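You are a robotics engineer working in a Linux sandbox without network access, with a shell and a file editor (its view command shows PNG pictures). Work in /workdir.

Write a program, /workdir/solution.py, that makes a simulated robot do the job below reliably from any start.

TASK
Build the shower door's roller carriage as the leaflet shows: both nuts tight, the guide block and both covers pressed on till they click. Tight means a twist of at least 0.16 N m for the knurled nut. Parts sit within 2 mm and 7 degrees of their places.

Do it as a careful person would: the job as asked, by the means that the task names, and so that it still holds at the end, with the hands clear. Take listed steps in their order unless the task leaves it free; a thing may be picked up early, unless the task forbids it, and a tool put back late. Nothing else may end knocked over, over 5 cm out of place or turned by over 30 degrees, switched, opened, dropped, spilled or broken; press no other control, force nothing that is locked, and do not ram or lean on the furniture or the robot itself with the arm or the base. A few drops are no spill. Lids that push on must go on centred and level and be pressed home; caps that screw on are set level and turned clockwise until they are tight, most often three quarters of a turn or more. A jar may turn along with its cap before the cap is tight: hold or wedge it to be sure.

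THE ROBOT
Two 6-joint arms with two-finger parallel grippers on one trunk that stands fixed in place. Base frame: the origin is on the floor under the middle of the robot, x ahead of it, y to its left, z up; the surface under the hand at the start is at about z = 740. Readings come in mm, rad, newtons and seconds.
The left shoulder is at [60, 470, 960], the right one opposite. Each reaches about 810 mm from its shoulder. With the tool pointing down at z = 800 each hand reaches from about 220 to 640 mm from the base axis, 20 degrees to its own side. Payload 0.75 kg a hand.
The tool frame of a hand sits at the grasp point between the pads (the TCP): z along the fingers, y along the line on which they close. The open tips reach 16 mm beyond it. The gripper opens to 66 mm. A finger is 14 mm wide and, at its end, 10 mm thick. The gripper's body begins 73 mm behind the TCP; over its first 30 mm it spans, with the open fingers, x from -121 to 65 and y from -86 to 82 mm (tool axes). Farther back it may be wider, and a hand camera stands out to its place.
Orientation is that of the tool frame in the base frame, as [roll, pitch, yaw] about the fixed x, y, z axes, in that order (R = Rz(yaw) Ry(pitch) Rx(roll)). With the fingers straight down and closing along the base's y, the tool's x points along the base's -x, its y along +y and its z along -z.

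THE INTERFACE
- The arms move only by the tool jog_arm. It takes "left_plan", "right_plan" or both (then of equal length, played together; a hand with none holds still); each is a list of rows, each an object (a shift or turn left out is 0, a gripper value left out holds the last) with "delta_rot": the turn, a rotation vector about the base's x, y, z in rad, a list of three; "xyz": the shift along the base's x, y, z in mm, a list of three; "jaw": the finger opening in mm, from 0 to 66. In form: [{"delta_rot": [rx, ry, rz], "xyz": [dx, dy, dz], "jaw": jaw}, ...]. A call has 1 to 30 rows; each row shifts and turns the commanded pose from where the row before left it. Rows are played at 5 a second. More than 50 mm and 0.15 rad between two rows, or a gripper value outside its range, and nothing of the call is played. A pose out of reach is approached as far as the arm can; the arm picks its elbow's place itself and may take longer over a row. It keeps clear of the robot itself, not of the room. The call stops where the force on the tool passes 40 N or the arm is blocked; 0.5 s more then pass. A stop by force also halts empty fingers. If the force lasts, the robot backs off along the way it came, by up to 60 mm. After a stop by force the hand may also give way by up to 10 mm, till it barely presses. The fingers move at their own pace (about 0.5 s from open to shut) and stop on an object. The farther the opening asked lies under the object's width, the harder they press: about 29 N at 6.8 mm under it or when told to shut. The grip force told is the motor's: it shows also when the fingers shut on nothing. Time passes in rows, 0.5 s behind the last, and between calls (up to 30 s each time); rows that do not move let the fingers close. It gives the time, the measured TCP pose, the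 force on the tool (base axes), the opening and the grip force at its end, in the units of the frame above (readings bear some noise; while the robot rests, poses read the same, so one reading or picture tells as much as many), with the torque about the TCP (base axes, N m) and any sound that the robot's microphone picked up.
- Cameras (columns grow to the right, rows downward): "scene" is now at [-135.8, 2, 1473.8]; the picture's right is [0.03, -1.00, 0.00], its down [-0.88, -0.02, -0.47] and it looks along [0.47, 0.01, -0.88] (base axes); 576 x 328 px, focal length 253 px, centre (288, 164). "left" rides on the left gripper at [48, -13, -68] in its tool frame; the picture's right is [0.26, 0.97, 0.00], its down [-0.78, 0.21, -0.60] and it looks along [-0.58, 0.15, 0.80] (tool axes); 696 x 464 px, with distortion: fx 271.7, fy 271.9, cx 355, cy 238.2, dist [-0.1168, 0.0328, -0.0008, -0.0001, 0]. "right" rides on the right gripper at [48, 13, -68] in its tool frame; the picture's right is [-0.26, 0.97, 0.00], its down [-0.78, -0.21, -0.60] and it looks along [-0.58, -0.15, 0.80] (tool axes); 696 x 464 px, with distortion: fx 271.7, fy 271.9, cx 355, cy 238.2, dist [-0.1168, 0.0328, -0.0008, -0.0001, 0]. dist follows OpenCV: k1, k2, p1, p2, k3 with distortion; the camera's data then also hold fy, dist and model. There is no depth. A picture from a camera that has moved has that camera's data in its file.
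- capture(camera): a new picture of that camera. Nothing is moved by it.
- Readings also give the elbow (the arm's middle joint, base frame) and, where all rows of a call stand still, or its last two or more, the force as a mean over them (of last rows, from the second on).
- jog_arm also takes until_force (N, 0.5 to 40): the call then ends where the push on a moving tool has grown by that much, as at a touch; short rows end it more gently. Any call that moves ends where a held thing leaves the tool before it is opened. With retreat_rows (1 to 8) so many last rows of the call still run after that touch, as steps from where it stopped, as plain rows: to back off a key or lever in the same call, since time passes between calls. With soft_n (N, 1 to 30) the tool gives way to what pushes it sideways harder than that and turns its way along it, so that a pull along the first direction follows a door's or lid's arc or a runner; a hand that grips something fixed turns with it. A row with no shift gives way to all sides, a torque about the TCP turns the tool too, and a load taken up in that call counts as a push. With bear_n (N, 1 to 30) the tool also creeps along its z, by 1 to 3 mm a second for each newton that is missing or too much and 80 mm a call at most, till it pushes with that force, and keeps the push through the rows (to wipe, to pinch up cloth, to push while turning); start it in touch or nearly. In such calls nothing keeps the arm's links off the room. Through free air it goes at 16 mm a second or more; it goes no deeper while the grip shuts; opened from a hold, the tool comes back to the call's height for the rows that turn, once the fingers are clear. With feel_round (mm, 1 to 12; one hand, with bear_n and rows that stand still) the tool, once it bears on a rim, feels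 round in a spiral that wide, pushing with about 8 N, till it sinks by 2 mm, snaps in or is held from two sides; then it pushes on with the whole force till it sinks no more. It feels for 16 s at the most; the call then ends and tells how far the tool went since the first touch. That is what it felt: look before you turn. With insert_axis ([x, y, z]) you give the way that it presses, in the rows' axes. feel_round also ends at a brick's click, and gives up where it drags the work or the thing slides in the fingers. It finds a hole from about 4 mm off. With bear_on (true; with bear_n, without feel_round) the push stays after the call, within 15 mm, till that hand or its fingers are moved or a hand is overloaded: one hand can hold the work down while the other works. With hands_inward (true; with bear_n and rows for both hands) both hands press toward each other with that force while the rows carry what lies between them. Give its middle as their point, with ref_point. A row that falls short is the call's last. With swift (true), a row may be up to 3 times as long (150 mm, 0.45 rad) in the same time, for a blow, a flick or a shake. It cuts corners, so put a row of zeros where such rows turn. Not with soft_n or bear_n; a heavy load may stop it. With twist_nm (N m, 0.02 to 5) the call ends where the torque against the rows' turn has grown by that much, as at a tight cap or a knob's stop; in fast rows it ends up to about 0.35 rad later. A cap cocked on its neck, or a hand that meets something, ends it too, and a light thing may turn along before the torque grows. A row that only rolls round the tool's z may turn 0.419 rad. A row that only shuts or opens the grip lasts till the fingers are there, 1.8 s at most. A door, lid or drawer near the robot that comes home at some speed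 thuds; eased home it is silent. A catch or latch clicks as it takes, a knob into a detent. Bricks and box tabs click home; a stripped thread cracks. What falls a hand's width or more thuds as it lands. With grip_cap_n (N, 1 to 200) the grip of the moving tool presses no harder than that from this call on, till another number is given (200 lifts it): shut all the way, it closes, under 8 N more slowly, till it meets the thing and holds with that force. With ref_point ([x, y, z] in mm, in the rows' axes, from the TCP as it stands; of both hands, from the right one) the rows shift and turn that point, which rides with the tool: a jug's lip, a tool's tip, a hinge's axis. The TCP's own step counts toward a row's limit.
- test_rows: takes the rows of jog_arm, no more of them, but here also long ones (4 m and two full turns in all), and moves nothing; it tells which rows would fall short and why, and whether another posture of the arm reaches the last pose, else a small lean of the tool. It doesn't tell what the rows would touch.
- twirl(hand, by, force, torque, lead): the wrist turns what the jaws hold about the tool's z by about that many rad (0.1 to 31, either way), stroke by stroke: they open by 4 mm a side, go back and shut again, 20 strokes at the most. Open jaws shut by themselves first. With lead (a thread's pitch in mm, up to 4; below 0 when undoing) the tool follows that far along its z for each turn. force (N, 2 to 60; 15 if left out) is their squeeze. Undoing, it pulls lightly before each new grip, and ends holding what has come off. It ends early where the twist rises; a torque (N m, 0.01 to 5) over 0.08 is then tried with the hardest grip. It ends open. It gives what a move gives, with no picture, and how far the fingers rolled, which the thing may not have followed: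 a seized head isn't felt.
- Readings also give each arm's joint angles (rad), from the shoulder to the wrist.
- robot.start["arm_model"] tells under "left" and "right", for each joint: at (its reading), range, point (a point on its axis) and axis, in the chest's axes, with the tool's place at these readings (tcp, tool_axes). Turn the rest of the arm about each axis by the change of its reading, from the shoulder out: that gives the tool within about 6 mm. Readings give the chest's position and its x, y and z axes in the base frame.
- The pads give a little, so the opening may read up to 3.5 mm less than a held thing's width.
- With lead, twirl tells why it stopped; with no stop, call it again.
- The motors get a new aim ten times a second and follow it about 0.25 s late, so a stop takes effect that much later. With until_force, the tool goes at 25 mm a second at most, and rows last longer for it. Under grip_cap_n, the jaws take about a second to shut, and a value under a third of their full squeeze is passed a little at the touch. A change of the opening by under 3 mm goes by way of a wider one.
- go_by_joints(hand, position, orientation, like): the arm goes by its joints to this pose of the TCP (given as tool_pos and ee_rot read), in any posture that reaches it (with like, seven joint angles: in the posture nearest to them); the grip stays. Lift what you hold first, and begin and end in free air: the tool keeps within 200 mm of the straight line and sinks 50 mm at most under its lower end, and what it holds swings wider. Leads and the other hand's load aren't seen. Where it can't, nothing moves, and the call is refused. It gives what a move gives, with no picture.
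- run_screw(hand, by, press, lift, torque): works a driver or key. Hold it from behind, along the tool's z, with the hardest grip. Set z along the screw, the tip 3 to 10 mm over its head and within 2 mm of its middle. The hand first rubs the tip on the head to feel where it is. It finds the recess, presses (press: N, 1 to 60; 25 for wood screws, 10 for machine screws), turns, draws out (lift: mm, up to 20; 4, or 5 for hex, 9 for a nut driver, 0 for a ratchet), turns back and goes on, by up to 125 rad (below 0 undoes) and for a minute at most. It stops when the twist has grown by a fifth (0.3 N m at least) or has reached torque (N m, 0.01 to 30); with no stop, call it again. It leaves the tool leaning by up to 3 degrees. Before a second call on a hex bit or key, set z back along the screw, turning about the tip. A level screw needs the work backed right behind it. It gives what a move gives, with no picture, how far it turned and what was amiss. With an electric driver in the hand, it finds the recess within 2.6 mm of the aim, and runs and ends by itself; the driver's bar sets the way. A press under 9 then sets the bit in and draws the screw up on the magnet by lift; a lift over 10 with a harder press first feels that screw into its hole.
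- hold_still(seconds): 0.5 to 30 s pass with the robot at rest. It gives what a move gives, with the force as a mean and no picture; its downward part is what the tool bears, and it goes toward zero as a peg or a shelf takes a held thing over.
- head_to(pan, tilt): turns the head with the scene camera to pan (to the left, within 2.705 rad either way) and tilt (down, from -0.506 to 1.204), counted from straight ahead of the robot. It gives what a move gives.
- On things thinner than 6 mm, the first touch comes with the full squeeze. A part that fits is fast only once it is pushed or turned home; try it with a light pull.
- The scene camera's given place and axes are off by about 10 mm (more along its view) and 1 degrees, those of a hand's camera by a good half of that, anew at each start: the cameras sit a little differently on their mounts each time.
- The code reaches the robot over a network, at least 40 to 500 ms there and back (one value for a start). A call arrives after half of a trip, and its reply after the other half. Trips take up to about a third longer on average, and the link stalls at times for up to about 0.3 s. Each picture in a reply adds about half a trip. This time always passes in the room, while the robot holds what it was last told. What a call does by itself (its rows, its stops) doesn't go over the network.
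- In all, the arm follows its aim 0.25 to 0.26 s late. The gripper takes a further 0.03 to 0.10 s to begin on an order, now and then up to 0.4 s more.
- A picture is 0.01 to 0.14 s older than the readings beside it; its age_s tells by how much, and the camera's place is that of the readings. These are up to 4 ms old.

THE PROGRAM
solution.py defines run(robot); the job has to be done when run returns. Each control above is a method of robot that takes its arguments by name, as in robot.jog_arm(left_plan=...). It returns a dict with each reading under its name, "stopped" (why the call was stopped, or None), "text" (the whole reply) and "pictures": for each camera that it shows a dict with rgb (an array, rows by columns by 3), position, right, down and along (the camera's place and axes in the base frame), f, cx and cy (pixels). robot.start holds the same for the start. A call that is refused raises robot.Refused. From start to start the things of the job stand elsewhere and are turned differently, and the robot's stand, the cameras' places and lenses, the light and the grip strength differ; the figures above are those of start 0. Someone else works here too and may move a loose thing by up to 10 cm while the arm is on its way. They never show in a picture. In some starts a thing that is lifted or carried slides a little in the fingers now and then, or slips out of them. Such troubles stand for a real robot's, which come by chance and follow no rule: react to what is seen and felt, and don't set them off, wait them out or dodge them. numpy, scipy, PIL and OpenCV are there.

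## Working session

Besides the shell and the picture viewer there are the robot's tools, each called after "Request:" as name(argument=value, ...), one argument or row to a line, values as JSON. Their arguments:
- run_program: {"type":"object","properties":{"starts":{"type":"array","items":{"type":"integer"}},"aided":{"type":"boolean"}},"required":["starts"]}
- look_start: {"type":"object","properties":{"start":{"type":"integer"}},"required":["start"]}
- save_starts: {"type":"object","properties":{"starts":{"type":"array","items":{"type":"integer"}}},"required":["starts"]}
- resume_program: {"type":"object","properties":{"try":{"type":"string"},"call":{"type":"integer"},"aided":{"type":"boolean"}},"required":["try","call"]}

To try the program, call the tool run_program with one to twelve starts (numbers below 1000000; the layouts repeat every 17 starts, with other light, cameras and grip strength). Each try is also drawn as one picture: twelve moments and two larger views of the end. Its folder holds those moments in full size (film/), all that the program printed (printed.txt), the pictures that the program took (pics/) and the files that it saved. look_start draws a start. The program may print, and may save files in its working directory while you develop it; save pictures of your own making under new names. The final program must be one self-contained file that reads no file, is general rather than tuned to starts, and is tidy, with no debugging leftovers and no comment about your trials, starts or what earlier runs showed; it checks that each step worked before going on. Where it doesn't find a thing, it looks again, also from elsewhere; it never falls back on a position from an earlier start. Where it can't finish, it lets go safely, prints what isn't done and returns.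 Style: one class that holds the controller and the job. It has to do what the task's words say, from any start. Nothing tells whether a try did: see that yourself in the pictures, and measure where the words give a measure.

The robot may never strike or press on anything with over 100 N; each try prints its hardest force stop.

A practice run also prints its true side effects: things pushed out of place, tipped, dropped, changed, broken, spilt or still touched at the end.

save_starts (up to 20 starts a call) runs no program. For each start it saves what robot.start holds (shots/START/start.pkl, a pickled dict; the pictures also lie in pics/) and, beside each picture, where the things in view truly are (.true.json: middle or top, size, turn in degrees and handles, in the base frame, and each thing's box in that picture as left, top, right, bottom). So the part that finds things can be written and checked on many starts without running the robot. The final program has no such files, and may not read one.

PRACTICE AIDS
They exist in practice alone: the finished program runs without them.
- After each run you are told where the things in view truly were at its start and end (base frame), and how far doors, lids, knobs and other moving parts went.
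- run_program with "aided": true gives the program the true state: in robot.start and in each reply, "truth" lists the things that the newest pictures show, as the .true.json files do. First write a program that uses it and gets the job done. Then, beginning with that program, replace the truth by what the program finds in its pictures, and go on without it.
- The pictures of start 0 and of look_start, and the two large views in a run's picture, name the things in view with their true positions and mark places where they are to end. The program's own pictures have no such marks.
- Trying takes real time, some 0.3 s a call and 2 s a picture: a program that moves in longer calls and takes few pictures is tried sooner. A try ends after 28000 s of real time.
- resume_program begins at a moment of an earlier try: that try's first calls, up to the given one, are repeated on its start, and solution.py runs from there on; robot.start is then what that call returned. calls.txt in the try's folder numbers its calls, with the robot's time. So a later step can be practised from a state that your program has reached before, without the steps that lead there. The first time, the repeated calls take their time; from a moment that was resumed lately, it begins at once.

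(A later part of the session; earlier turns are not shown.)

```bash
cd /workdir/dev; sed -n 560,1151p p3_job.py | head -c 29500
```

```text
                view.pose = self.camera(view.arm, view.q)
                for part in self.found():
                    if distance(part.pose, view.pose) < 260.0:
                        fit = fit_part(view, part.kind, part.pose, reach, sink=3.0)
                        if fit.seen > 0.7 and fit.match > 0.55 and looks_like(view, part.kind, fit.pose):
                            self.add_sighting(view, fit, part)
            self.calibrate()

    # ------------------------------------------------------------ planning

    def on_plate(self, place, height):
        return self.plate.pose @ pose_of((*place, height))

    def off_plate(self, points, plate=None):
        """How far these points lie outside the plate, seen from above."""
        local = apply(np.linalg.inv(self.plate.pose if plate is None else plate), points)
        return (np.abs(local[..., :2]) - PLATE_HALF).max(-1)

    def off_leaflet(self, points):
        """How far these points lie before, beside or above the leaflet."""
        behind, along, height = np.moveaxis(apply(np.linalg.inv(self.leaflet), points), -1, 0)
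        before = height * np.sin(LEAFLET_LEAN) - behind * np.cos(LEAFLET_LEAN)
        return np.max([before, np.abs(along) - LEAFLET_HALF - 10.0, height - LEAFLET_TOP], axis=0)

    def in_the_open(self, spot, margin):
        """Whether a part can stand at this spot, between the slab and the leaflet."""
        return min(spot[0, 3] - SLAB_FRONT + 5.0, self.off_leaflet(spot[:3, 3]) - 10.0) > margin

    def open_places(self, kind):
        done = [part.place for part in self.fitted if part.kind == kind and part.home]
        return [place for place in places_for(kind) if place not in done]

    def obstacles(self, ignore=None, evidence=FOUND):
        """What stands on the table besides this part, as rows of x, y, radius and top height."""
        posts = [(place, 5.0, AXLE_TOP) for place in AXLES] + [(PEG, 6.0, PEG_TOP)]
        posts += [(part.place, extent(part.kind), part.foot + PARTS[part.kind].height) for part in self.fitted]
        rows = [(*self.on_plate(place, 0.0)[:2, 3], radius, top) for place, radius, top in posts
                if ignore is None or place != ignore.place]
        rows += [(*part.pose[:2, 3], extent(part.kind), PARTS[part.kind].height)
                 for part in self.found() if part is not ignore and part.evidence > evidence]
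        return np.array(rows)

    def clearance(self, points, obstacles):
        """The least gap between these points and the obstacles, the plate, the slab or the leaflet."""
        height = points[:, 2] - TABLE
        beside = np.linalg.norm(points[:, None, :2] - obstacles[:, :2], axis=-1) - obstacles[:, 2]
        return min(np.maximum(beside, height[:, None] - obstacles[:, 3]).min(), off_slab(points),
                   np.maximum(self.off_plate(points), height - PLATE_TOP + 6.0).min(),
                   self.off_leaflet(points).min() - 10.0)

    def room(self, spots, part):
        """How much room is left around a part that is put at these spots."""
        obstacles = self.obstacles(part)
        beside = np.linalg.norm(spots[:, None, :2] - obstacles[:, :2], axis=-1) - obstacles[:, 2]
        gaps = beside.min(1), self.off_plate(spots), self.off_leaflet(spots) - 30.0
        return np.min(gaps, axis=0) - extent(part.kind)

    def rate_grasp(self, arm, part, yaw, lean, obstacles):
        """How well the hand gets at a part in this way; None if the arm does not reach."""
        tool = grasp_pose(part.kind, part.pose, yaw, lean)
        if not self.reaches(arm, tool):
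            return None
        points = apply(tool, hand_points(gap_for(part.kind)))
        gap = min(self.clearance(points, obstacles), apply(tool, BODY)[:, 2].min() - TABLE - 5.0)
        score = -0.8 * abs(wrap(yaw - self.outward(arm, part.pose)))
        if part.place and part.kind != "plate":
            if not self.reaches(arm, grasp_pose(part.kind, self.lookout(part.kind, part.place, yaw), yaw, lean)):
                return None
            score += 2.0 * abs(np.sin(yaw - heading(self.plate.pose[:, 0])))
            score += 0.3 * min(0.0, off_slab(points - 25.0 * UP) - 5.0)
        else:
            gap = min(gap, self.clearance(apply(drawn_back(tool, 30.0), hand_points(OPEN)), obstacles))
        score += min(gap, 5.0) + 0.3 * min(gap, 14.0)
        return SimpleNamespace(arm=arm, part=part, yaw=yaw, lean=lean, gap=gap, score=score)

    def best_grasp(self, arm, part, lean=0.0):
        """The best way in which this hand gets at a part, or None."""
        sides, obstacles = PARTS[part.kind].sides, self.obstacles(part)
        yaws = (heading(part.pose[:, 0]) + np.arange(sides) * 2 * np.pi / sides if sides
                else self.outward(arm, part.pose) + np.arange(-11, 12) * np.pi / 12)
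        for skews in ((0.0,), (-0.25, 0.25), (-0.5, 0.5))[:3 if sides == 4 and not part.place else 1]:
            grasps = (self.rate_grasp(arm, part, yaw + skew, lean, obstacles) for yaw in yaws for skew in skews)
            grasp = best(grasp for grasp in grasps if grasp and grasp.gap > 0.5)
            if grasp:
                grasp.score -= 10.0 * abs(skews[0])
                return grasp
        return None

    def plan_put_down(self, arm, part, lean, takers, ignore=None):
        """How this hand sets a part down at a free spot that one of the takers reaches upright."""
        spots = grid(np.arange(self.front, 530.0, 12.0), np.arange(-300.0, 301.0, 12.0), [TABLE]).reshape(-1, 3)
        out = {each.hand: np.linalg.norm(spots[:, :2] - SHOULDER[each.hand][:2], axis=1) for each in self.arms}
        lying = PARTS[part.kind].sides == 2
        reach = REACH - (70.0 if lying else 15.0)
        room, spare = self.room(spots, ignore or part), reach - np.min([out[each.hand] for each in takers], axis=0)
        usable = (room > 15.0) & (spare > 0.0) & (out[arm.hand] < REACH - 12.0 + 185.0 * abs(np.sin(lean)))
        merit = (0.2 * np.minimum(room, 45.0) + 0.05 * np.minimum(spare, 30.0)
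                 - 0.008 * np.linalg.norm(spots - part.pose[:3, 3], axis=1))
        puts = []
        for index in sorted(np.flatnonzero(usable), key=lambda i: -merit[i])[:160:4]:
            yaw = self.outward(arm, pose_of(spots[index])) + (np.pi / 2 if lying else 2.5 * (lean < 0))
            there = SimpleNamespace(kind=part.kind, place=None, pose=pose_of(spots[index], rot_z(yaw)))
            put = self.best_grasp(arm, there, lean)
            if put:
                put.score += merit[index]
                puts.append(put)
            if len(puts) == 3:
                break
        return best(puts)

    def plan_relay(self, part, takers):
        """How to bring a part within the upright reach of one of the takers, or None."""
        plans = []
        for arm in self.arms:
            for lean in LEANS:
                grasp = self.best_grasp(arm, part, lean)
                put = grasp and self.plan_put_down(arm, part, lean, takers)
                if put:
                    score = grasp.score + put.score - 12.0 * abs(lean)
                    plans.append(SimpleNamespace(grasp=grasp, put=put, score=score))
        return best(plans)

    def plan_turn_over(self, part, posture):
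        """How to give a part the next posture by leaning the hand from one side to the other, or None.

        What the hand's turn lacks of a quarter turn, the part tips by itself when let go.
        """
        there, plans = SimpleNamespace(kind=posture, place=None, pose=part.pose), []
        for arm, lean in product(self.arms, LEANS):
            end = min(LEANS) if lean > 0.0 else max(LEANS)
            lack = np.pi / 2 - abs(end - lean)
            if lack > (0.45 if posture in STEPS else 0.2):
                continue
            if PARTS[part.kind].sides == 2:
                yaws = heading(part.pose[:, 0]) + np.pi * np.array([lean > 0.0, lean < 0.0])
                grasp = best(self.rate_grasp(arm, part, yaw, lean, self.obstacles(part))
                             for yaw in yaws[:1 + (posture in REVERSIBLE)])
            else:
                grasp = self.best_grasp(arm, part, lean)
            put = grasp and grasp.gap > 0.5 and self.plan_put_down(arm, there, end, self.arms, part)
            if put:
                plans.append(SimpleNamespace(grasp=grasp, put=put, lack=lack,
                                             score=grasp.score + put.score - 40.0 * lack ** 2))
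        return best(plans)

    def plan_righting(self, part):
        """How to turn a toppled part towards upright, or else bring it where that can be done."""
        ways = postures(upright_kind(part.kind))
        plan = self.plan_turn_over(part, ways[ways.index(part.kind) - 1]) or self.plan_relay(part, self.arms)
        if plan is None:
            raise RuntimeError(f"no hand gets at the {part.kind}")
        return plan

    def plan_step(self, kind):
        """Which part of a kind to take next and where to put it: on the plate, or else nearer to it."""
        places = self.open_places(kind)
        parts = self.found([kind])[:len(places)]
        plans, takers = [], []
        for place in places:
            there = SimpleNamespace(kind=kind, place=place, pose=self.on_plate(place, PARTS[kind].seat))
            puts = [put for put in (self.best_grasp(arm, there) for arm in self.arms) if put]
            takers += [put.arm for put in puts]
            for put in puts:
                plans += [SimpleNamespace(grasp=grasp, put=put, score=grasp.score + put.score - 8.0 * len(puts))
                          for grasp in (self.best_grasp(put.arm, part) for part in parts) if grasp]
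        if takers and not plans:
            plans = [self.plan_relay(part, takers) for part in parts]
        if best(plans) is None:
            raise RuntimeError(f"no hand can bring a {kind} to its place")
        return best(plans)

    # ------------------------------------------------------------ picking up and putting down

    def holds(self, arm):
        return arm.held is not None and -5.0 < arm.opening - 2 * PARTS[arm.held.kind].radius < 2.5

    def shut_on(self, arm, part, tool):
        """Brings the open fingers to this pose around a part and shuts them; tells whether they hold it."""
        self.settle(arm, tool[:3, 3], 1.5, min(PARTS[part.kind].tips, 2.2))
        self.set_jaw(arm, 2 * PARTS[part.kind].radius - 10.0)
        arm.held = SimpleNamespace(kind=part.kind, pose=between_pads(np.linalg.inv(self.tool(arm)) @ part.pose))
        return self.holds(arm)

    def take(self, grasp):
        """Goes to a part, measures it from close by and grips it; tells whether the hand holds it."""
        arm, part, shape = grasp.arm, grasp.part, PARTS[grasp.part.kind]
        planned = heading(part.pose[:, 0])

        def tool_at(height):
            yaw = grasp.yaw + wrap(heading(part.pose[:, 0]) - planned) * bool(shape.sides)
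            return drawn_back(grasp_pose(part.kind, part.pose, yaw, grasp.lean), height)

        above = shape.height - shape.tips
        clear = AXLE_TOP + TABLE - part.pose[2, 3] + 12.0 if part.place else above + 24.0
        self.travel(arm, tool_at(clear), CRUISE, OPEN)
        view = self.look(arm)
        if not self.spot_part(view, part, 8.8):
            part.evidence, self.last_seen = 0.0, part.pose
            return False
        self.note_parts(view)
        checked = self.rate_grasp(arm, part, grasp.yaw, grasp.lean, self.obstacles(part))
        if checked and checked.gap < -1.0:
            return False
        self.follow(arm, [tool_at(above + 6.0)], gap_for(part.kind), pace=12.0)
        self.settle(arm, tool_at(above + 6.0)[:3, 3], 2.5, 5.0)
        self.follow(arm, [tool_at(0.5)], pace=6.0)
        self.spot_part(self.look(arm), part, 3.2)
        if self.shut_on(arm, part, tool_at(0.0)):
            return True
        self.let_go(arm, part.kind)
        return False

    def let_go(self, arm, kind, rise=40.0):
        """Stops pushing, opens the fingers and lifts them clear."""
        arm.held = None
        self.play(arm, [arm.q + arm.sag], rest=1)
        self.set_jaw(arm, gap_for(kind))
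        if rise:
            self.follow(arm, [self.within_reach(arm, drawn_back(self.tool(arm), rise))], pace=12.0)

    def carrying(self, arm, pose, yaw):
        """The tool's pose, turned to about this yaw, that puts the held part at this pose."""
        grip, sides = np.linalg.inv(arm.held.pose), PARTS[arm.held.kind].sides
        spin = yaw + np.pi / 2 - heading((pose @ grip)[:, 1])
        if sides:
            spin -= wrap(spin, 2 * np.pi / sides)
        return pose @ pose_of(rotation=rot_z(spin)) @ grip

    def carry(self, arm, pose, yaw):
        """Carries the held part to this pose, just high enough to clear what lies between.

        Tells whether the hand still holds it.
        """
        way = np.linspace(self.tip(arm), pose[:3, 3], 40)
        height = AXLE_TOP + 4.0 if self.off_plate(way).min() < 50.0 else PARTS["block"].height
        ends = self.tool(arm), self.carrying(arm, pose, yaw)
        hang = max(ends[0][2, 3] - way[0, 2], ends[1][2, 3] - pose[2, 3])
        height = max(height + hang, AXLE_TOP + 4.0 - min((BODY @ end[2, :3]).min() for end in ends))
        self.travel(arm, ends[1], TABLE + height + 12.0)
        return self.holds(arm)

    def pick(self, grasp):
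        """Takes a loose part and lifts it; tells whether the hand holds it."""
        if not self.take(grasp):
            return False
        arm = grasp.arm
        self.forget(grasp.part.pose)
        self.follow(arm, [self.within_reach(arm, drawn_back(self.tool(arm), 30.0))], pace=12.0)
        return self.holds(arm)

    def put_down(self, put):
        """Sets the held part down on the table, unless the spot turns out to be taken."""
        arm, part = put.arm, put.part
        if not self.carry(arm, raised(part.pose, 40.0), put.yaw):
            return
        self.note_parts(self.look(arm))
        if self.room(part.pose[None, :3, 3], part)[0] < 8.0:
            return
        self.follow(arm, [self.carrying(arm, raised(part.pose, 6.0), put.yaw)], pace=12.0)
        self.follow(arm, [self.carrying(arm, raised(part.pose, -2.5), put.yaw)], pace=4.0, free=False)
        if self.holds(arm):
            part.pose, part.evidence = level(self.tool(arm) @ arm.held.pose), 1.0
            self.loose.append(part)
            self.let_go(arm, part.kind)

    def turn_over(self, plan):
        """Takes the held part as having the posture that it gets when the hand leans the other way."""
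        held, old, new = plan.put.arm.held, PARTS[plan.grasp.part.kind], PARTS[plan.put.part.kind]
        axes = pointing_down(np.pi * (plan.grasp.lean > 0.0), plan.put.lean).T
        middle = pose_of(apply(held.pose, old.height / 2 * UP), axes)
        drop = (new.height * np.cos(plan.lack) + old.height * np.sin(plan.lack)) / 2
        held.kind, held.pose = plan.put.part.kind, middle @ pose_of(-drop * UP)

    def empty_hand(self, arm, lean=0.0):
        """Sets down what the hand still holds, or notes where it lost it."""
        for _ in range(3):
            if self.holds(arm):
                part = SimpleNamespace(kind=arm.held.kind, place=None, pose=level(pose_of(self.tip(arm))))
                put = self.plan_put_down(arm, part, lean, self.arms)
                if put:
                    self.put_down(put)
        if arm.held:
            self.note_loss(arm.held.kind, level(pose_of(self.tip(arm))))
            self.let_go(arm, arm.held.kind)

    def note_loss(self, kind, spot):
        self.last_seen = spot
        self.dropped.add(upright_kind(kind))

    # ------------------------------------------------------------ moving the plate

    def overreach(self, plate):
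        """By how much the farthest post on a plate at this pose is too far from the nearer arm."""
        posts = apply(plate, [(*place, 0.0) for place in AXLES + (PEG,)])[:, :2]
        out = [np.linalg.norm(posts - SHOULDER[hand][:2], axis=1) for hand in HANDS]
        return np.min(out, axis=0).max() - (REACH - 9.0)

    def plan_slide(self):
        """The least move of the plate over free table that brings it within reach, or None."""
        parts = self.found()
        middles = np.array([part.pose[:3, 3] for part in parts]).reshape(-1, 3)
        radii = np.array([extent(part.kind) for part in parts])
        steps = np.arange(-100.0, 101.0, 5.0)
        moves = grid(steps, steps, [0.0], [0.0], [0.0], np.arange(-3, 4) * 0.08).reshape(-1, 6)
        for move in sorted(moves, key=lambda move: np.linalg.norm(move * (1, 1, 0, 0, 0, 120))):
            goal = nudged(self.plate.pose, move)
            if self.overreach(goal) < -12.0 and all(
                    np.all(self.off_plate(middles, nudged(self.plate.pose, share * move)) - radii > 18.0 * share)
                    for share in (1.0, 0.67, 0.33)):
                return goal
        return None

    def bring_plate_near(self):
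        """Slides the plate a little if a post on it is beyond the reach of both arms."""
        for _ in range(3):
            if self.overreach(self.plate.pose) < 0.0:
                return
            goal, grasps = self.plan_slide(), []
            for place in ((x, 0.0) for x in (-72.0, -26.0, 0.0, 26.0, 72.0)):
                part = SimpleNamespace(kind="plate", place=place, pose=self.on_plate(place, 0.0))
                for arm, lean in product(self.arms, LEANS[:6]):
                    grasps.append(self.best_grasp(arm, part, lean))
                    if grasps[-1]:
                        grasps[-1].score -= 8.0 * lean + 0.03 * abs(place[0])
            grasp = best(grasps)
            if goal is None or grasp is None:
                return
            if self.take(grasp):
                self.drag(grasp.arm, goal @ np.linalg.inv(self.plate.pose))
            if self.spot_plate(self.view_of(grasp.arm, self.plate.pose, 0.0, 0.0, 200.0)) is None:
                self.recover_plate(grasp.arm)

    def drag(self, arm, move):
        """Moves the gripped plate over the table by this much and lets it go."""
        start = self.tool(arm)
        step = difference(raised(move @ start, 1.0), start)
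        count = int(np.linalg.norm(step[:3]) / 8.0) + 1
        for share in np.minimum(np.arange(1, count + 4) / count, 1.0):
            miss = self.joints(arm, nudged(start, share * step)) - arm.q
            command = self.commanded(arm)
            if self.play(arm, [command + miss * part for part in (0.33, 0.67, 1.0)], rest=2):
                break
        moved = self.tool(arm) @ np.linalg.inv(start)
        self.plate.pose = level(moved @ self.plate.pose)
        self.let_go(arm, "plate", AXLE_TOP + 14.0)

    # ------------------------------------------------------------ fitting

    def lookout(self, kind, place, yaw):
        """Where a held part leaves its place on the plate in the camera's view."""
        ahead = rot_z(yaw)[:, 0] * (14.0 + 0.9 * PARTS[kind].radius)
        return nudged(self.on_plate(place, AXLE_TOP + 22.0), ahead)

    def find_place(self, arm, place, yaw):
        """Looks past the held part at the plate; gives the pose of the place under it, or None."""
        if not self.carry(arm, self.lookout(arm.held.kind, place, yaw), yaw):
            return None
        known = self.plate.pose
        seen = self.spot_plate(self.look(arm, measure=True))
        if seen is None:
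            self.recover_plate(arm)
            return None
        target = seen @ pose_of((*place, 0.0))
        return level(target, target[2, 3]) if distance(known, seen) < 15.0 else None

    def wiggle(self, arm):
        angle = PARTS[arm.held.kind].wiggle
        if angle:
            self.roll(arm, [angle, -angle, 0.0], 0.14)

    def enter(self, arm, mouth, pecks):
        """Pecks at the top of a post until the held part slips onto it; tells whether it did.

        Each miss makes the spots around it less likely, and the next peck goes to the likeliest.
        """
        steps = np.arange(-5.0, 5.01, 0.25)
        spots = grid(steps, steps, [0.0])[:, :, 0]
        odds = (1 + ((spots @ self.tool(arm)[:3, :2] / (1.2, 0.9)) ** 2).sum(-1) / 4) ** -3.0
        for _ in range(pecks):
            aim = mouth + spots[np.unravel_index(cv2.GaussianBlur(odds, (0, 0), 3.0).argmax(), odds.shape)]
            for _ in range(3):
                off = self.tip(arm) - aim
                if off[2] > 2.0 and np.hypot(*off[:2]) < 0.9:
                    break
                self.ease(arm, [np.r_[self.tip(arm)[:2], aim[2] + 3.5], aim + 4.0 * UP])
            self.ease(arm, [aim + 3.0 * UP, aim + UP, aim - 0.5 * UP], force=4.0)
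            off = self.tip(arm) - mouth
            if off[2] > -4.0 and self.holds(arm):
                self.wiggle(arm)
            if self.tip(arm)[2] < mouth[2] - 4.0 or self.clicked or not self.holds(arm):
                return self.holds(arm)
            away = np.linalg.norm(spots[..., :2] - off[:2], axis=-1)
            odds *= 1.0 - 0.85 / (1.0 + np.exp((away - 1.2) / 0.3))
        return False

    def lower(self, arm, target, yaw, foot):
        """Slides the held part down its post to about this height; tells whether it got there."""
        stalls = 0
        while self.holds(arm) and stalls < 5:
            height = self.tip(arm)[2] - target[2, 3]
            if height < foot + 4.0:
                return True
            self.press(arm, self.carrying(arm, raised(target, max(height - 9.0, foot)), yaw), 2.0 + stalls)
            if self.tip(arm)[2] - target[2, 3] > height - 2.0 and self.holds(arm):
                stalls += 1
                self.wiggle(arm)
        return False

    def push_home(self, arm, target, yaw):
        """Pushes the held part onto its seat, harder and harder if it has to click."""
        kind = arm.held.kind
        seated = self.carrying(arm, raised(target, PARTS[kind].seat), yaw)
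        for force in (4.0, 6.0, 8.0, 10.0, 13.0) if kind in SNAPPING else (2.0, 4.0):
            self.press(arm, seated, force)
            height = self.tip(arm)[2] - target[2, 3]
            if self.clicked if kind in SNAPPING else height < PARTS[kind].seat + 1.0:
                return True
            if not self.holds(arm):
                return False
            self.wiggle(arm)
        return self.clicked if kind in SNAPPING else height < PARTS[kind].seat + 3.0

    def turn_nut(self, arm, nut, angle, pace):
        """Turns the held nut on, and keeps track of its height."""
        start = arm.q[5]
        self.roll(arm, [angle], pace)
        nut.foot = max(nut.foot - (arm.q[5] - start) * PITCH / (2 * np.pi), PARTS["nut"].seat)

    def tighten(self, arm, nut):
        """Turns the nut on in small steps; tells whether it resists as a tight one does.

        The twist rises and falls as the pads slip over the knurls, so its peaks count.
        """
        twists = []
        while len(twists) < 7 and sum(twist > TWIST_FIRM for twist in twists) < 2:
            self.turn_nut(arm, nut, 0.1, 0.05)
            twists.append(arm.twist)
        nut.twist = max(twists)
        return nut.twist > TWIST_FIRM or sum(twist > TWIST_TIGHT for twist in twists) >= 2

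    def stroke(self, arm, nut):
        """Turns the held nut as far as the wrist goes or until it resists; tells whether it came tight.

        Near its seat the twist is read at short intervals.
        """
        while arm.q[5] < STROKE[1] - 0.1 and self.holds(arm):
            free_run = (nut.foot - PARTS["nut"].seat - 1.2) * 2 * np.pi / PITCH
            angle = min(STROKE[1] - arm.q[5], 2.6, max(free_run, 0.35))
            self.turn_nut(arm, nut, angle, 0.3 if angle > 0.5 else 0.12)
            if arm.twist > TWIST_RUNNING:
                return self.tighten(arm, nut)
        return False

    def grip_anew(self, arm, nut):
        """Lets the nut go, rolls the hand back and grips it upright and on the wrist's axis."""
        drift = self.tip(arm) - self.on_plate(nut.place, 0.0)[:3, 3]
        self.plate.pose = level(nudged(self.plate.pose, drift))
        self.let_go(arm, "nut", rise=0.0)
        self.roll(arm, np.linspace(0.0, STROKE[0] - self.commanded(arm)[5], 4)[1:], 0.4)
        seen = self.spot_plate(self.look(arm), nut.place)
        post = (self.plate.pose if seen is None else seen) @ pose_of((*nut.place, 0.0))
        nut.pose = level(post, post[2, 3] + nut.foot)
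        axes = pointing_down(heading(self.tool(arm)[:, 1]) - np.pi / 2)
        tool = pose_of(post[:3, 3] + (STROKE_TIPS + TIP) * UP, axes)
        if np.linalg.norm(self.tool(arm)[:2, 2]) > 0.022:
            self.follow(arm, [tool], pace=2.0)
        return self.shut_on(arm, nut, tool)

    def screw(self, arm, nut):
        """Runs the held nut down its thread; tells whether two grips in a row found it tight.

        The hand presses down meanwhile, so that the plate does not turn along.
        """
        tight = False
        for _ in range(24):
            if not self.grip_anew(arm, nut):
                return False
            self.press(arm, self.tool(arm), 1.5 if nut.foot > PARTS["nut"].seat + 2.0 else 2.5)
            if tight and self.tighten(arm, nut):
                return True
            tight = not tight and self.stroke(arm, nut)
        return False

    def finish(self, arm, part, target, yaw):
        """Brings a held part that is on its post home, lets it go and checks it."""
        kind = part.kind
        if kind == "nut":
            self.lower(arm, target, yaw, part.foot)
            home = self.holds(arm) and self.screw(arm, part)
        else:
            self.lower(arm, target, yaw, PARTS[kind].seat + 2.0 * (kind in SNAPPING))
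            home = self.holds(arm) and self.push_home(arm, target, yaw)
        self.let_go(arm, kind, TABLE + AXLE_TOP + 50.0 - self.tool(arm)[2, 3])
        part.home = self.clicked if kind in SNAPPING else home
        self.inspect(arm, part)

    def inspect(self, arm, part):
        """Looks, if need be from several sides, whether a part is on its post and low enough."""
        post, seat, feet = pose_of((*part.place, 0.0)), PARTS[part.kind].seat, []
        for yaw in (None, 0.0, 1.2, -1.2):
            view = self.look(arm) if yaw is None else self.view_of(arm, self.plate.pose @ post, yaw, 0.0, 170.0)
            plate = self.spot_plate(view, part.place if part.kind == "nut" else None)
            if plate is None and yaw is not None:
                self.recover_plate(arm)
            foot = None if plate is None else height_on_post(view, part.kind, plate @ post)
            feet += [] if foot is None else [foot]
            if feet and (feet[-1] < seat + 4.0 or len(feet) == 2):
                break
        if not feet:
            self.fitted = [other for other in self.fitted if other is not part]
            self.note_loss(part.kind, self.plate.pose @ post)
        elif min(feet) > seat + 4.0:
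            part.foot, part.home = min(feet), False
        elif part.home:
            part.foot = seat

    def rework(self, part):
        """Grips a part that is on its post but not home, and brings it home."""
        part.pose = self.on_plate(part.place, part.foot)
        grasp = best(self.best_grasp(arm, part) for arm in self.arms)
        if grasp is None:
            raise RuntimeError(f"no hand gets at a {part.kind} that is not home")
        if self.take(grasp):
            self.clicked = False
            self.finish(grasp.arm, part, level(part.pose), grasp.yaw)
        else:
            self.inspect(grasp.arm, part)

    def install(self, put):
        """Fits the held part at its place on the plate."""
        arm, kind, place = put.arm, put.part.kind, put.part.place
        for _ in range(3):
            target = self.find_place(arm, place, put.yaw)
            if target is None:
                return
            self.clicked = False
            heights = AXLE_TOP + 12.0, PARTS[kind].mouth + 6.0
            self.follow(arm, [self.carrying(arm, raised(target, height), put.yaw) for height in heights], pace=10.0)
            if not self.holds(arm):
                return
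            self.look(arm, measure=True)
            if self.enter(arm, target[:3, 3] + PARTS[kind].mouth * UP, 12) or not self.holds(arm):
                foot = THREAD_TOP if kind == "nut" else PARTS[kind].seat
                self.fitted.append(SimpleNamespace(kind=kind, place=place, foot=foot, home=False))
                self.finish(arm, self.fitted[-1], target, put.yaw)
                return

    # ------------------------------------------------------------ the job

    def advance(self, kind):
        """Makes one move towards having the parts of this kind fitted."""
        self.bring_plate_near()
        for part in self.fitted:
            if not part.home:
                self.rework(part)
                return
        self.search_parts(kind, len(self.open_places(kind)))
        toppled_parts = self.found(postures(kind)[1:])
        plan = self.plan_righting(toppled_parts[0]) if toppled_parts else self.plan_step(kind)
        if self.pick(plan.grasp):
            if plan.put.part.kind != plan.grasp.part.kind:
                self.turn_over(plan)
            (self.install if plan.put.part.place else self.put_down)(plan.put)
        self.empty_hand(plan.put.arm, plan.put.lean)

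    def build(self):
        self.survey()
        for kind in STEPS:
            self.search_parts(kind, len(places_for(kind)))
        for kind in STEPS:
            for _ in range(24):
        
```

```bash
cd /workdir/dev; sed -n 1115,1151p p3_job.py; echo ------; cat plansim.py; echo -----; cat off.py | head -60; echo ----; cat dbgc.py; echo; cat dbg.py
```

```text
                return
        self.search_parts(kind, len(self.open_places(kind)))
        toppled_parts = self.found(postures(kind)[1:])
        plan = self.plan_righting(toppled_parts[0]) if toppled_parts else self.plan_step(kind)
        if self.pick(plan.grasp):
            if plan.put.part.kind != plan.grasp.part.kind:
                self.turn_over(plan)
            (self.install if plan.put.part.place else self.put_down)(plan.put)
        self.empty_hand(plan.put.arm, plan.put.lean)

    def build(self):
        self.survey()
        for kind in STEPS:
            self.search_parts(kind, len(places_for(kind)))
        for kind in STEPS:
            for _ in range(24):
                if self.open_places(kind):
                    self.advance(kind)
            if self.open_places(kind):
                raise RuntimeError(f"a {kind} could not be fitted")

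    def run(self):
        try:
            self.build()
        except (RuntimeError, self.robot.Refused) as trouble:
            left = [f"{len(self.open_places(kind))} x {kind}" for kind in STEPS if self.open_places(kind)]
            print(f"Stopped: {trouble}. Not fitted: {', '.join(left)}.")
        else:
            twists = " and ".join(f"{part.twist:.2f}" for part in self.fitted if part.kind == "nut")
            print(f"The carriage is built. The block and covers clicked; the nuts took {twists} N m.")
        for arm in self.arms:
            self.empty_hand(arm)
            self.park(arm)


def run(robot):
    CarriageBuilder(robot).run()
------
from off import *
import copy
B=[loadb(r.split('/')[-1]) for r in glob.glob('/workdir/runs/02[67]*')]
def layout(seed):
    rng=np.random.default_rng(seed); b=copy.deepcopy(B[seed%len(B)]); b.sightings=[]; b.fitted=[]; b.loose=[]; b.dropped=set()
    for a in b.arms: a.held=None
    b.plate.pose=pose_of((rng.uniform(250,490),rng.uniform(-160,160),TABLE),rot_z(rng.integers(4)*np.pi/2+rng.normal()*.25))
    c=b.plate.pose[:2,3]
    for kind in STEPS[::-1]:
        for _ in places_for(kind):
            while True:
                p=np.r_[c+(rng.uniform(-170,290),rng.uniform(-390,390)),TABLE]
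                if not(180<p[0]<660 and abs(p[1])<420 and 215<np.hypot(*p[:2])<680 and np.linalg.norm(p[:2]-c)<420): continue
                if b.off_plate(p)<22+extent(kind): continue
                if all(np.linalg.norm(p-o.pose[:3,3])>extent(kind)+extent(o.kind)+19 for o in b.loose): break
            b.loose.append(SimpleNamespace(kind=kind,place=None,evidence=1.,pose=pose_of(p,rot_z(rng.uniform(0,6.3)))))
    y=c[1]+rng.uniform(-160,140); x=max([p.pose[0,3]+extent(p.kind)+25 for p in b.loose if abs(p.pose[1,3]-y)<240]+[570,c[0]+230])
    b.leaflet=pose_of((x,y,TABLE)); b.front=max(min(p.pose[0,3] for p in b.loose+[b.plate])+10,SLAB_FRONT+90)
    return b
def simulate(b,log):
    def take(g): log.append(('plate',g.gap)); return True
    def drag(arm,move): b.plate.pose=move@b.plate.pose
    b.take,b.drag=take,drag; b.view_of=lambda *a:None; b.spot_plate=lambda v:1
    for kind in STEPS:
        for _ in range(6):
            if not b.open_places(kind): break
            b.bring_plate_near(); plan=b.plan_step(kind); log.append((kind,min(plan.grasp.gap,plan.put.gap)))
            b.forget(plan.grasp.part.pose); p=plan.put.part
            if p.place: b.fitted.append(SimpleNamespace(kind=kind,place=p.place,foot=PARTS[kind].seat,home=True))
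            else: p.evidence=1.; b.loose.append(p)
        if b.open_places(kind): raise RuntimeError('loop '+kind)
if __name__=='__main__':
  for seed in (range(int(sys.argv[1]),int(sys.argv[2])) if len(sys.argv)==3 else map(int,sys.argv[2:])):
    b=layout(seed); log=[]; p0=b.plate.pose
    try: simulate(b,log); r='ok'
    except RuntimeError as e:
        k=[k for k in STEPS if b.open_places(k)][0]; r='FAIL %s over %.0f %s'%(e,b.overreach(b.plate.pose),[p.pose[:2,3].round().tolist() for p in b.found([k])])
    print(seed,r,'plate',p0[:2,3].round(),'%.0f'%np.degrees(heading(p0[:,0])),'moved %.0f'%distance(p0,b.plate.pose),'moves',len(log),'min gap',min([(round(float(g),1),k) for k,g in log],default=None),flush=True)
-----
"""offline helpers"""
import sys; sys.path.insert(0,"/workdir/dev")
import pickle,glob,json,sys,time
exec(open('/workdir/dev/p1_geom.py').read()+open('/workdir/dev/p2_vision.py').read())
np.set_printoptions(precision=2,suppress=True,linewidth=220)
import kin, vis
FM=pickle.load(open('/workdir/dev/finger.pkl','rb'))[1]
def oldview(rgb,tool,mount,w):
    img=rgb.astype(np.float32); v=SimpleNamespace(image=img,pose=tool@mount,focal=vis.F,centre=vis.C0,dist=vis.DIST,free=np.pad(np.ones((458,690),np.float32),3))
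    for hull in FINGER_HULLS:
        for sd in(-1,1): mask_out(v,apply(tool,finger_points(hull,w,sd)))
    v.wood=wood_colour(v); g=150/v.wood.mean(); v.image*=g; v.wood*=g
    return v
def omount(s,h):
    x=FM[f'{s}{h}']; t,R=vis.nominal(h); return pose_of(t+x[:3],turn(x[3:])@R)
def draw(v,items,zoom=1,tint=True):
    im=np.clip(v.image[...,::-1],0,255).copy()
    if tint: im[v.free<.5]=im[v.free<.5]*.8+[40,0,0]
    im=cv2.resize(im.astype(np.uint8),None,fx=zoom,fy=zoom,interpolation=cv2.INTER_CUBIC if zoom>1 else cv2.INTER_AREA)
    for outline,pose,col in items:
        P=apply(pose,outline(apply(np.linalg.inv(pose),v.pose[:3,3]))[:,:3])
        for u in project(v,P)[shows(v,P)]: cv2.circle(im,tuple(np.round((u+.5)*zoom-.5).astype(int)),1 if zoom>1.5 else 0,col,-1)
    return im
def sheet(ims,n,f='/tmp/a.png'):
    ims=list(ims); ims+=[ims[0]*0]*(-len(ims)%n); cv2.imwrite(f,np.vstack([np.hstack(ims[i:i+n]) for i in range(0,len(ims),n)]))
exec(open('/workdir/dev/p3_job.py').read())
def rd(d,h): return pose_of(d[h+'_tool_pos'],kin.rpy(d[h+'_ee_rot']))
def gaps(run,s):
    log=pickle.load(open(f'/workdir/runs/{run}/log.pkl','rb')); st=pickle.load(open(f'/workdir/shots/{s}/start.pkl','rb'))
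    cmd={h:rd(st,h) for h in HANDS}; out=[]
    for d in log:
        if d['call']!='jog_arm': continue
        for h in HANDS:
            if h+'_plan' in d['args']:
                U=[inverse(h,cmd[h])]
                for r in d['args'][h+'_plan']: cmd[h]=nudged(cmd[h],np.r_[r.get('xyz',[0,0,0]),r.get('delta_rot',[0,0,0])]); U.append(inverse(h,cmd[h]))
                out.append(SimpleNamespace(h=h,n=d['n'],U=np.array(U),q=inverse(h,rd(d,h)),d=d))
    return out
def loadb(run,n=None):
    f=sorted(glob.glob(f'/workdir/runs/{run}/state_*.pkl'),key=lambda f:int(f.split('_')[-1][:-4]))[0] if n is None else f'/workdir/runs/{run}/state_{n}.pkl'
    b=CarriageBuilder.__new__(CarriageBuilder); vars(b).update(pickle.load(open(f,'rb'))); return b
def caps(run):
    log=pickle.load(open(f'/workdir/runs/{run}/log.pkl','rb')); fs=[f for f in sorted(glob.glob(f'/workdir/runs/{run}/pics/*.png'),key=lambda f:int(f.split('/')[-1].split('_')[0])) if not f.split('/')[-1].startswith('000')]
    out={}; last=None; C=[d for d in log if d['call']=='capture']; fs=fs[len(fs)-len(C):]
    for d in log:
        if d['call']=='capture': out[d['n']]=SimpleNamespace(file=fs[len(out)],hand=d['args']['camera'],read=last,tag=d['tag'],truth=d.get('truth'))
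        elif 'left_width' in d: last=d
    return out
def loadview(b,c):
    j=json.load(open(c.file[:-4]+'.json')); j['rgb']=cv2.imread(c.file)[...,::-1]; j['dist']=np.array(j['dist'])
    b.robot=SimpleNamespace(capture=lambda camera:{'pictures':{camera:j}}); arm=b.arms[HANDS.index(c.hand)]
    arm.opening=c.read[c.hand+'_width']; arm.q=inverse(c.hand,rd(c.read,c.hand)); return b.look(arm)
def crop(v,items,centre,half,size=330):
    u=project(v,centre); s=half*272/np.linalg.norm(v.pose[:3,3]-centre); z=size/(2*s)
    M=np.array([[z,0,size/2-z*u[0]],[0,z,size/2-z*u[1]]]); im=cv2.warpAffine(np.clip(v.image[...,::-1],0,255).astype(np.uint8),M,(size,size),flags=cv2.INTER_CUBIC)
    for outline,pose,col in items:
        P=apply(pose,outline(apply(np.linalg.inv(pose),v.pose[:3,3]))[:,:3])
        for p in project(v,P)[shows(v,P)]: cv2.circle(im,tuple(np.round(M@np.r_[p,1]).astype(int)),1,col,-1)
    return im
def loadsv(run):
----
class Dbg(CarriageBuilder):
    def say(s,*a): print(f'[{s.robot.n}]',*a)
    def survey(s):
        if s.plate is None: super().survey(); s.say('survey t',s.reply['clock'],'plate',s.plate.pose[:2,3],'%.1f'%np.degrees(heading(s.plate.pose[:,0])),'votes %.2f'%s.plate.votes,'leaflet',s.leaflet[:2,3],'%.0f'%np.degrees(heading(s.leaflet[:,0])),[(p.kind,*p.pose[:2,3].astype(int).tolist(),round(float(p.evidence),1)) for p in s.loose])
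    def advance(s,kind):
        checkpoint(s,f'==== {kind} t={s.reply["clock"]}'); super().advance(kind)
    def plan_step(s,kind):
        p=super().plan_step(kind); g,u=p.grasp,p.put
        s.say('plan',kind,g.arm.hand,g.part.pose[:2,3],'yaw %.2f lean %.2f gap %.1f'%(wrap(g.yaw-s.outward(g.arm,g.part.pose)),g.lean,g.gap),'->',u.part.place or u.part.pose[:2,3],'yaw %.2f gap %.1f'%(wrap(u.yaw-s.outward(u.arm,u.part.pose)),u.gap)); return p
    def plan_righting(s,part):
        p=super().plan_righting(part); g,u=p.grasp,p.put
        s.say('RIGHT',part.kind,'->',u.part.kind,g.arm.hand,g.part.pose[:3,3],'yaw %.2f lean %.2f gap %.1f'%(wrap(g.yaw-s.outward(g.arm,g.part.pose)),g.lean,g.gap),u.part.pose[:2,3],'yaw %.2f lean %.2f gap %.1f'%(wrap(u.yaw-s.outward(u.arm,u.part.pose)),u.lean,u.gap)); return p
    def identify(s,spot,kind):
        global fit_postures
        orig=fit_postures; Q=[]; W=[]
        def spy(views,*a):
            W[:]=views
            for f in orig(views,*a): Q.append(f); yield f
        fit_postures=spy; s.robot.tag='identify|%.1f|%.1f|%.1f'%tuple(spot[:3,3])
        try: super().identify(spot,kind)
        finally: fit_postures=orig; s.robot.tag=''
        top=sorted((best(f for f in Q if f.kind==k) for k in {f.kind for f in Q}),key=lambda f:-f.score)[:4]
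        T=sorted(s.robot.truth or [],key=lambda t:np.linalg.norm(np.array(t['centre'][:2])-spot[:2,3]))[:1]
        s.say('IDENTIFY',spot[:3,3],' | '.join('%s m%.2f s%.0f'%(f.kind,f.match,f.score) for f in top),top[0].pose[:2,3],'%.0f'%np.degrees(heading(top[0].pose[:,0])),'truth',[(t['name'],t['centre'],t['tilt']) for t in T])
        for i,v in enumerate(W): overlay(v,[(whole_outline(top[0].kind),top[0].pose,(0,0,255))],f'v{s.robot.n}_id{i}')
    def spot_part(s,view,part,reach):
        old=part.pose; ok=super().spot_part(view,part,reach)
        if part.kind=='plate': return ok
        f=steadiest(fit_part(view,part.kind,old,reach,k) for k in(.03,1))
        s.say('spot',part.kind,ok,'m%.2f s%.2f'%(f.match,f.seen),(f.pose-old)[:3,3],'in tool',(np.linalg.inv(s.tool(view.arm,view.q))@part.pose)[:3,3])
        overlay(view,[(part_outline(part.kind),f.pose,(0,0,255))],f'v{s.robot.n}_spot'); return ok
    def measure_held(s,view):
        old=view.arm.held.pose; f=super().measure_held(view); h=view.arm.held
        s.say('held',h.kind,'m%.2f'%f.match,h.pose[:3,3],difference(f.pose,old)*[1,1,1,57,57,57],'w',view.arm.opening)
        overlay(view,[(part_outline(h.kind),s.tool(view.arm,view.q)@h.pose,(0,0,255))],f'v{s.robot.n}_held'); return f
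    def fit_plate(s,view,guess,rough=False):
        f=super().fit_plate(view,guess,rough); s.fits=getattr(s,'fits',[])[-2:]+[None if f is None else 'm%.2f s%.2f'%(f.match,f.seen)]; return f
    def spot_plate(s,view,axle=None):
        old=s.plate.pose; s.fits=[]; p=super().spot_plate(view,axle)
        s.say('plate',s.fits,None if p is None else difference(p,old)*[1,1,1,57,57,57])
        overlay(view,[(s.plate_outline(),old if p is None else p,(0,0,255))],f'v{s.robot.n}_plate'); return p
    def settle(s,arm,point,*a):
        n=s.robot.n; e0=s.tip(arm)-point; super().settle(arm,point,*a)
        if s.robot.n>n: s.say('settle',s.robot.n-n,e0,'->',s.tip(arm)-point)
    def shut_on(s,arm,part,tool):
        ok=super().shut_on(arm,part,tool); s.say('shut',ok,arm.held.pose[:3,3],'tilt %.1f'%np.degrees(np.linalg.norm(s.tool(arm)[:2,2])),'w',arm.opening,'g',s.reply[arm.hand+'_grip_force']); return ok
    def rel(s,kind,place):
        P=[t for t in s.robot.truth or [] if 'plate' in t['name']]; t=near_truth(s,kind,s.on_plate(place,0))
        if not P or not t: return ''
        T=pose_of((*P[0]['centre'][:2],740),rot_z(np.radians(P[0]['yaw'])))
        return 'true %s foot %.0f tilt %s plate %s %s'%(np.array(t['centre'][:2])-apply(T,(*place,0))[:2],t['foot_top_z'][0]-740,t['tilt'],P[0]['centre'][:2],P[0]['yaw'])
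    def install(s,put): s.place=put.part.place; super().install(put)
    def ease(s,arm,points,force=0.):
        super().ease(arm,points,force)
        if force: s.say('  peck off',s.tip(arm)-s.mouth,'Fz',s.reply[arm.hand+'_contact_force'][2],s.rel(arm.held.kind,s.place))
    def wiggle(s,arm):
        super().wiggle(arm); s.say('  wiggle off',s.tip(arm)-s.mouth)
    def enter(s,arm,mouth,*a):
        s.mouth=mouth; n=s.robot.n; ok=super().enter(arm,mouth,*a); s.say('enter',arm.held.kind,ok,s.robot.n-n); return ok
    def press(s,arm,tool,force):
        super().press(arm,tool,force); s.say('  press',force,'at',s.tip(arm)-s.mouth+PARTS[arm.held.kind].mouth*UP,'Fz',s.reply[arm.hand+'_contact_force'][2],'w',arm.opening,s.rel(arm.held.kind,s.place))
    def roll(s,arm,angles,pace):
        super().roll(arm,angles,pace); s.tw=getattr(s,'tw',[])+[arm.twist]*(len(angles)==1)
    def tighten(s,arm,nut):
        n=len(s.tw); ok=super().tighten(arm,nut); s.say('  tighten',ok,s.tw[n:],'nut rel',s.nutrel()); return ok
    def nutrel(s):
        P=[t for t in s.robot.truth or [] if 'plate' in t['name']]; t=near_truth(s,'nut',s.on_plate(s.place,0))
        return (t['yaw']-P[0]['yaw'])%360 if P and t else None
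    def stroke(s,arm,nut):
        s.tw=[]; ok=super().stroke(arm,nut); s.say('stroke',ok,'foot %.1f'%nut.foot,s.tw,s.tip(arm)-s.mouth+56*UP,'tilt %.1f tips %.1f'%(np.degrees(np.linalg.norm(s.tool(arm)[:2,2])),s.tool(arm)[2,3]-756),s.rel('nut',nut.place)); return ok
    def inspect(s,arm,part):
        home=part.home; n=s.robot.n; super().inspect(arm,part); s.say('INSPECT',part.kind,home,'->',part.home,'foot %.1f'%part.foot,'there' if any(p is part for p in s.fitted) else 'GONE','calls',s.robot.n-n,s.rel(part.kind,part.place))
    def rework(s,part):
        s.say('REWORK',part.kind,part.foot); s.place=part.place; s.mouth=s.on_plate(part.place,PARTS[part.kind].mouth)[:3,3]; super().rework(part)
    def empty_hand(s,arm,*a):
        if arm.held and not s.holds(arm):
            k=arm.held.kind; s.say('LOST',k,'at',s.tip(arm),'w',arm.opening)
        super().empty_hand(arm,*a)
    def drag(s,arm,move):
        a=s.plate.pose; super().drag(arm,move); s.say('drag want',difference(move@a,a),'got',difference(s.plate.pose,a))
    def note_parts(s,view):
        n=len(s.loose); r=super().note_parts(view)
        if s.front is not None and len(s.loose)>n: s.say('new parts',[(p.kind,p.pose[:2,3],round(float(p.evidence),2)) for p in s.loose[n:]])
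        return r
    def strays(s,view,kind):
        for spot in super().strays(view,kind): s.say('stray',kind,spot[:3,3]); yield spot



# ================================================================ DEBUG WRAPPER
import pickle, time, base64, traceback, copy
np.set_printoptions(precision=2, suppress=True, linewidth=200)


class Spy:
    def __init__(s, robot):
        s.r = robot; s.start = robot.start; s.Refused = robot.Refused; s.log = []; s.n = 0; s.truth = robot.start.get('truth'); s.tag = ''
    def __getattr__(s, name):
        def call(**k):
            o = getattr(s.r, name)(**k); s.n += 1
            if o.get('truth'): s.truth = o['truth']
            d = {a: b for a, b in o.items() if a != 'pictures'}; d.update(n=s.n, call=name, args=k, tag=s.tag); s.log.append(d)
            if o.get('stopped'): print(f'[{s.n}] STOPPED', o['stopped'])
            for l in o['text'].splitlines():
                if 'sound' in l.lower() or 'heard' in l.lower() or 'short' in l.lower(): print(f'[{s.n}]', l[:200])
            return o
        return call


def overlay(v, items, name, zoom=2):
    im = cv2.resize(np.clip(v.image[..., ::-1], 0, 255).astype(np.uint8), None, fx=zoom, fy=zoom, interpolation=cv2.INTER_CUBIC)
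    for outline, pose, col in items:
        P = apply(pose, outline(apply(np.linalg.inv(pose), v.pose[:3, 3]))[:, :3])
        if len(P):
            for u in project(v, P)[shows(v, P)]: cv2.circle(im, tuple(np.round((u + .5) * zoom - .5).astype(int)), 1, col, -1)
    cv2.imwrite(name + '.jpg', im, [1, 88])


def checkpoint(b, label=''):
    d = {k: v for k, v in vars(b).items() if k != 'robot'}; d['reply'] = {k: v for k, v in b.reply.items() if k != 'pictures'}
    pickle.dump(d, open(f'state_{b.robot.n}.pkl', 'wb')); print(f'[{b.robot.n}] checkpoint {label}')


def near_truth(b, kind, pose):
    T = [t for t in (b.robot.truth or []) if upright_kind(kind) in t['name'].split()]
    return min(T, key=lambda t: np.linalg.norm(np.array(t['centre'][:2]) - pose[:2, 3])) if T else None


_print = print
LOUD = ('survey', 'DROP', 'RECOVERED', 'FAILED', 'LOST', 'STOPPED', 'Stopped', 'built', 'REWORK', 'GONE', 'calls ', 'pop')
def print(*a):
    # QUIET: all goes to detail.txt, only the main events to the reply
    t = ' '.join(map(str, a))
    with open('detail.txt', 'a') as f: f.write(t + '\n')
    if any(w in t for w in LOUD) and ('INSPECT' not in t or 'GONE' in t): _print(t[:150])


def run(robot):
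    spy = Spy(robot)
    if STATE:
        b = Dbg.__new__(Dbg); vars(b).update(pickle.loads(base64.b64decode(STATE[1]))); spy.n = STATE[0]; b.robot = spy; vars(b).setdefault('dropped', set()); vars(b).setdefault('leaflet', pose_of((2000, 0, 740)))
    else: b = Dbg(spy)
    t = time.process_time()
    try:
        main(b)
    except Exception:
        traceback.print_exc(file=__import__('sys').stdout)
    print('calls', spy.n, 'cpu %.0f' % (time.process_time() - t))
    pickle.dump(spy.log, open('log.pkl', 'wb'))
```

```bash
cd /workdir; ls runs | tail -30; df -h . | tail -1; ls runs/028_start112; cat runs/028_start112/printed.txt; head -20 runs/028_start112/calls.txt; tail -5 runs/028_start112/calls.txt; cat dev/e12.py
```

```text
026_start21
026_start26
026_start28
026_start31
026_start35
026_start44
027_start100
027_start101
027_start102
027_start103
027_start104
027_start105
027_start106
027_start107
027_start108
027_start109
027_start110
027_start111
028_start112
028_start113
028_start114
028_start115
028_start116
028_start209
028_start226
028_start238
028_start307
028_start343
028_start412
028_start523
/dev/vda        252G  3.7G   78G   5% /
calls.txt
film
film.png
pics
printed.txt
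solution.py
The carriage is built. The block and covers clicked; the nuts took 0.39 and 0.48 N m.
1 0.9 s go_by_joints
2 4.7 s jog_arm
3 5.6 s go_by_joints
4 8.4 s jog_arm
5 8.6 s capture
6 10.9 s jog_arm
7 11.2 s capture
8 14.3 s jog_arm
9 14.6 s capture
10 17.5 s jog_arm
11 17.7 s capture
12 20.2 s jog_arm
13 20.5 s capture
14 22.8 s jog_arm
15 23.0 s capture
16 28.2 s jog_arm
17 30.6 s jog_arm
18 30.8 s capture
19 33.1 s jog_arm
20 33.3 s capture
516 1120.9 s jog_arm
517 1122.3 s jog_arm
518 1124.7 s jog_arm
519 1124.9 s capture
520 1130.4 s jog_arm
def drop(b,kind,rng):
    parts=b.found([kind]); part=parts[rng.integers(len(parts))]
    g=best(g for arm in b.arms for lean in LEANS[:7] for g in [b.best_grasp(arm,part,lean)] if g and not setattr(g,'score',g.score-12*lean))
    if not b.pick(g): b.empty_hand(g.arm); return False
    arm=g.arm; t=b.tool(arm)
    for _ in range(30):
        step=np.r_[rng.uniform(-40,40,2),rng.uniform(30,50),0,0,0]; a=rng.uniform(0,6.3); step[3:5]=rng.uniform(.5,1.0)*np.array([np.cos(a),np.sin(a)])
        p=nudged(t,step)
        if b.reaches(arm,p) and b.clearance(apply(p,hand_points(OPEN)),b.obstacles())>15 and apply(p,BODY)[:,2].min()>TABLE+40: break
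    else: p=raised(t,40)
    b.follow(arm,[raised(t,40),p]); b.say('DROP',kind,b.tip(arm)); b.set_jaw(arm,OPEN); b.set_jaw(arm,5.); b.follow(arm,[b.within_reach(arm,raised(t,60))])
    b.empty_hand(arm); return True
def main(b):
    b.survey()
    for kind in STEPS: b.search_parts(kind,len(places_for(kind)))
    rng=np.random.default_rng(int(b.plate.pose[0,3]*1000))
    for kind in STEPS[::-1]:
        if not drop(b,kind,rng): continue
        checkpoint(b,'dropped '+kind); n=b.robot.n
        try:
            for _ in range(8):
                b.search_parts(kind,len(places_for(kind)))
                T=b.found(postures(kind)[1:])
                if not T: b.say('RECOVERED',kind,b.robot.n-n,[(p.pose[:3,3],(near_truth(b,kind,p.pose) or {}).get('tilt')) for p in b.found([kind])]); break
                plan=b.plan_righting(T[0])
                if b.pick(plan.grasp):
                    if plan.put.part.kind!=plan.grasp.part.kind: b.turn_over(plan)
                    b.put_down(plan.put)
                b.empty_hand(plan.put.arm,plan.put.lean)
            else: b.say('FAILED',kind)
        except RuntimeError as e: b.say('FAILED',e)
```

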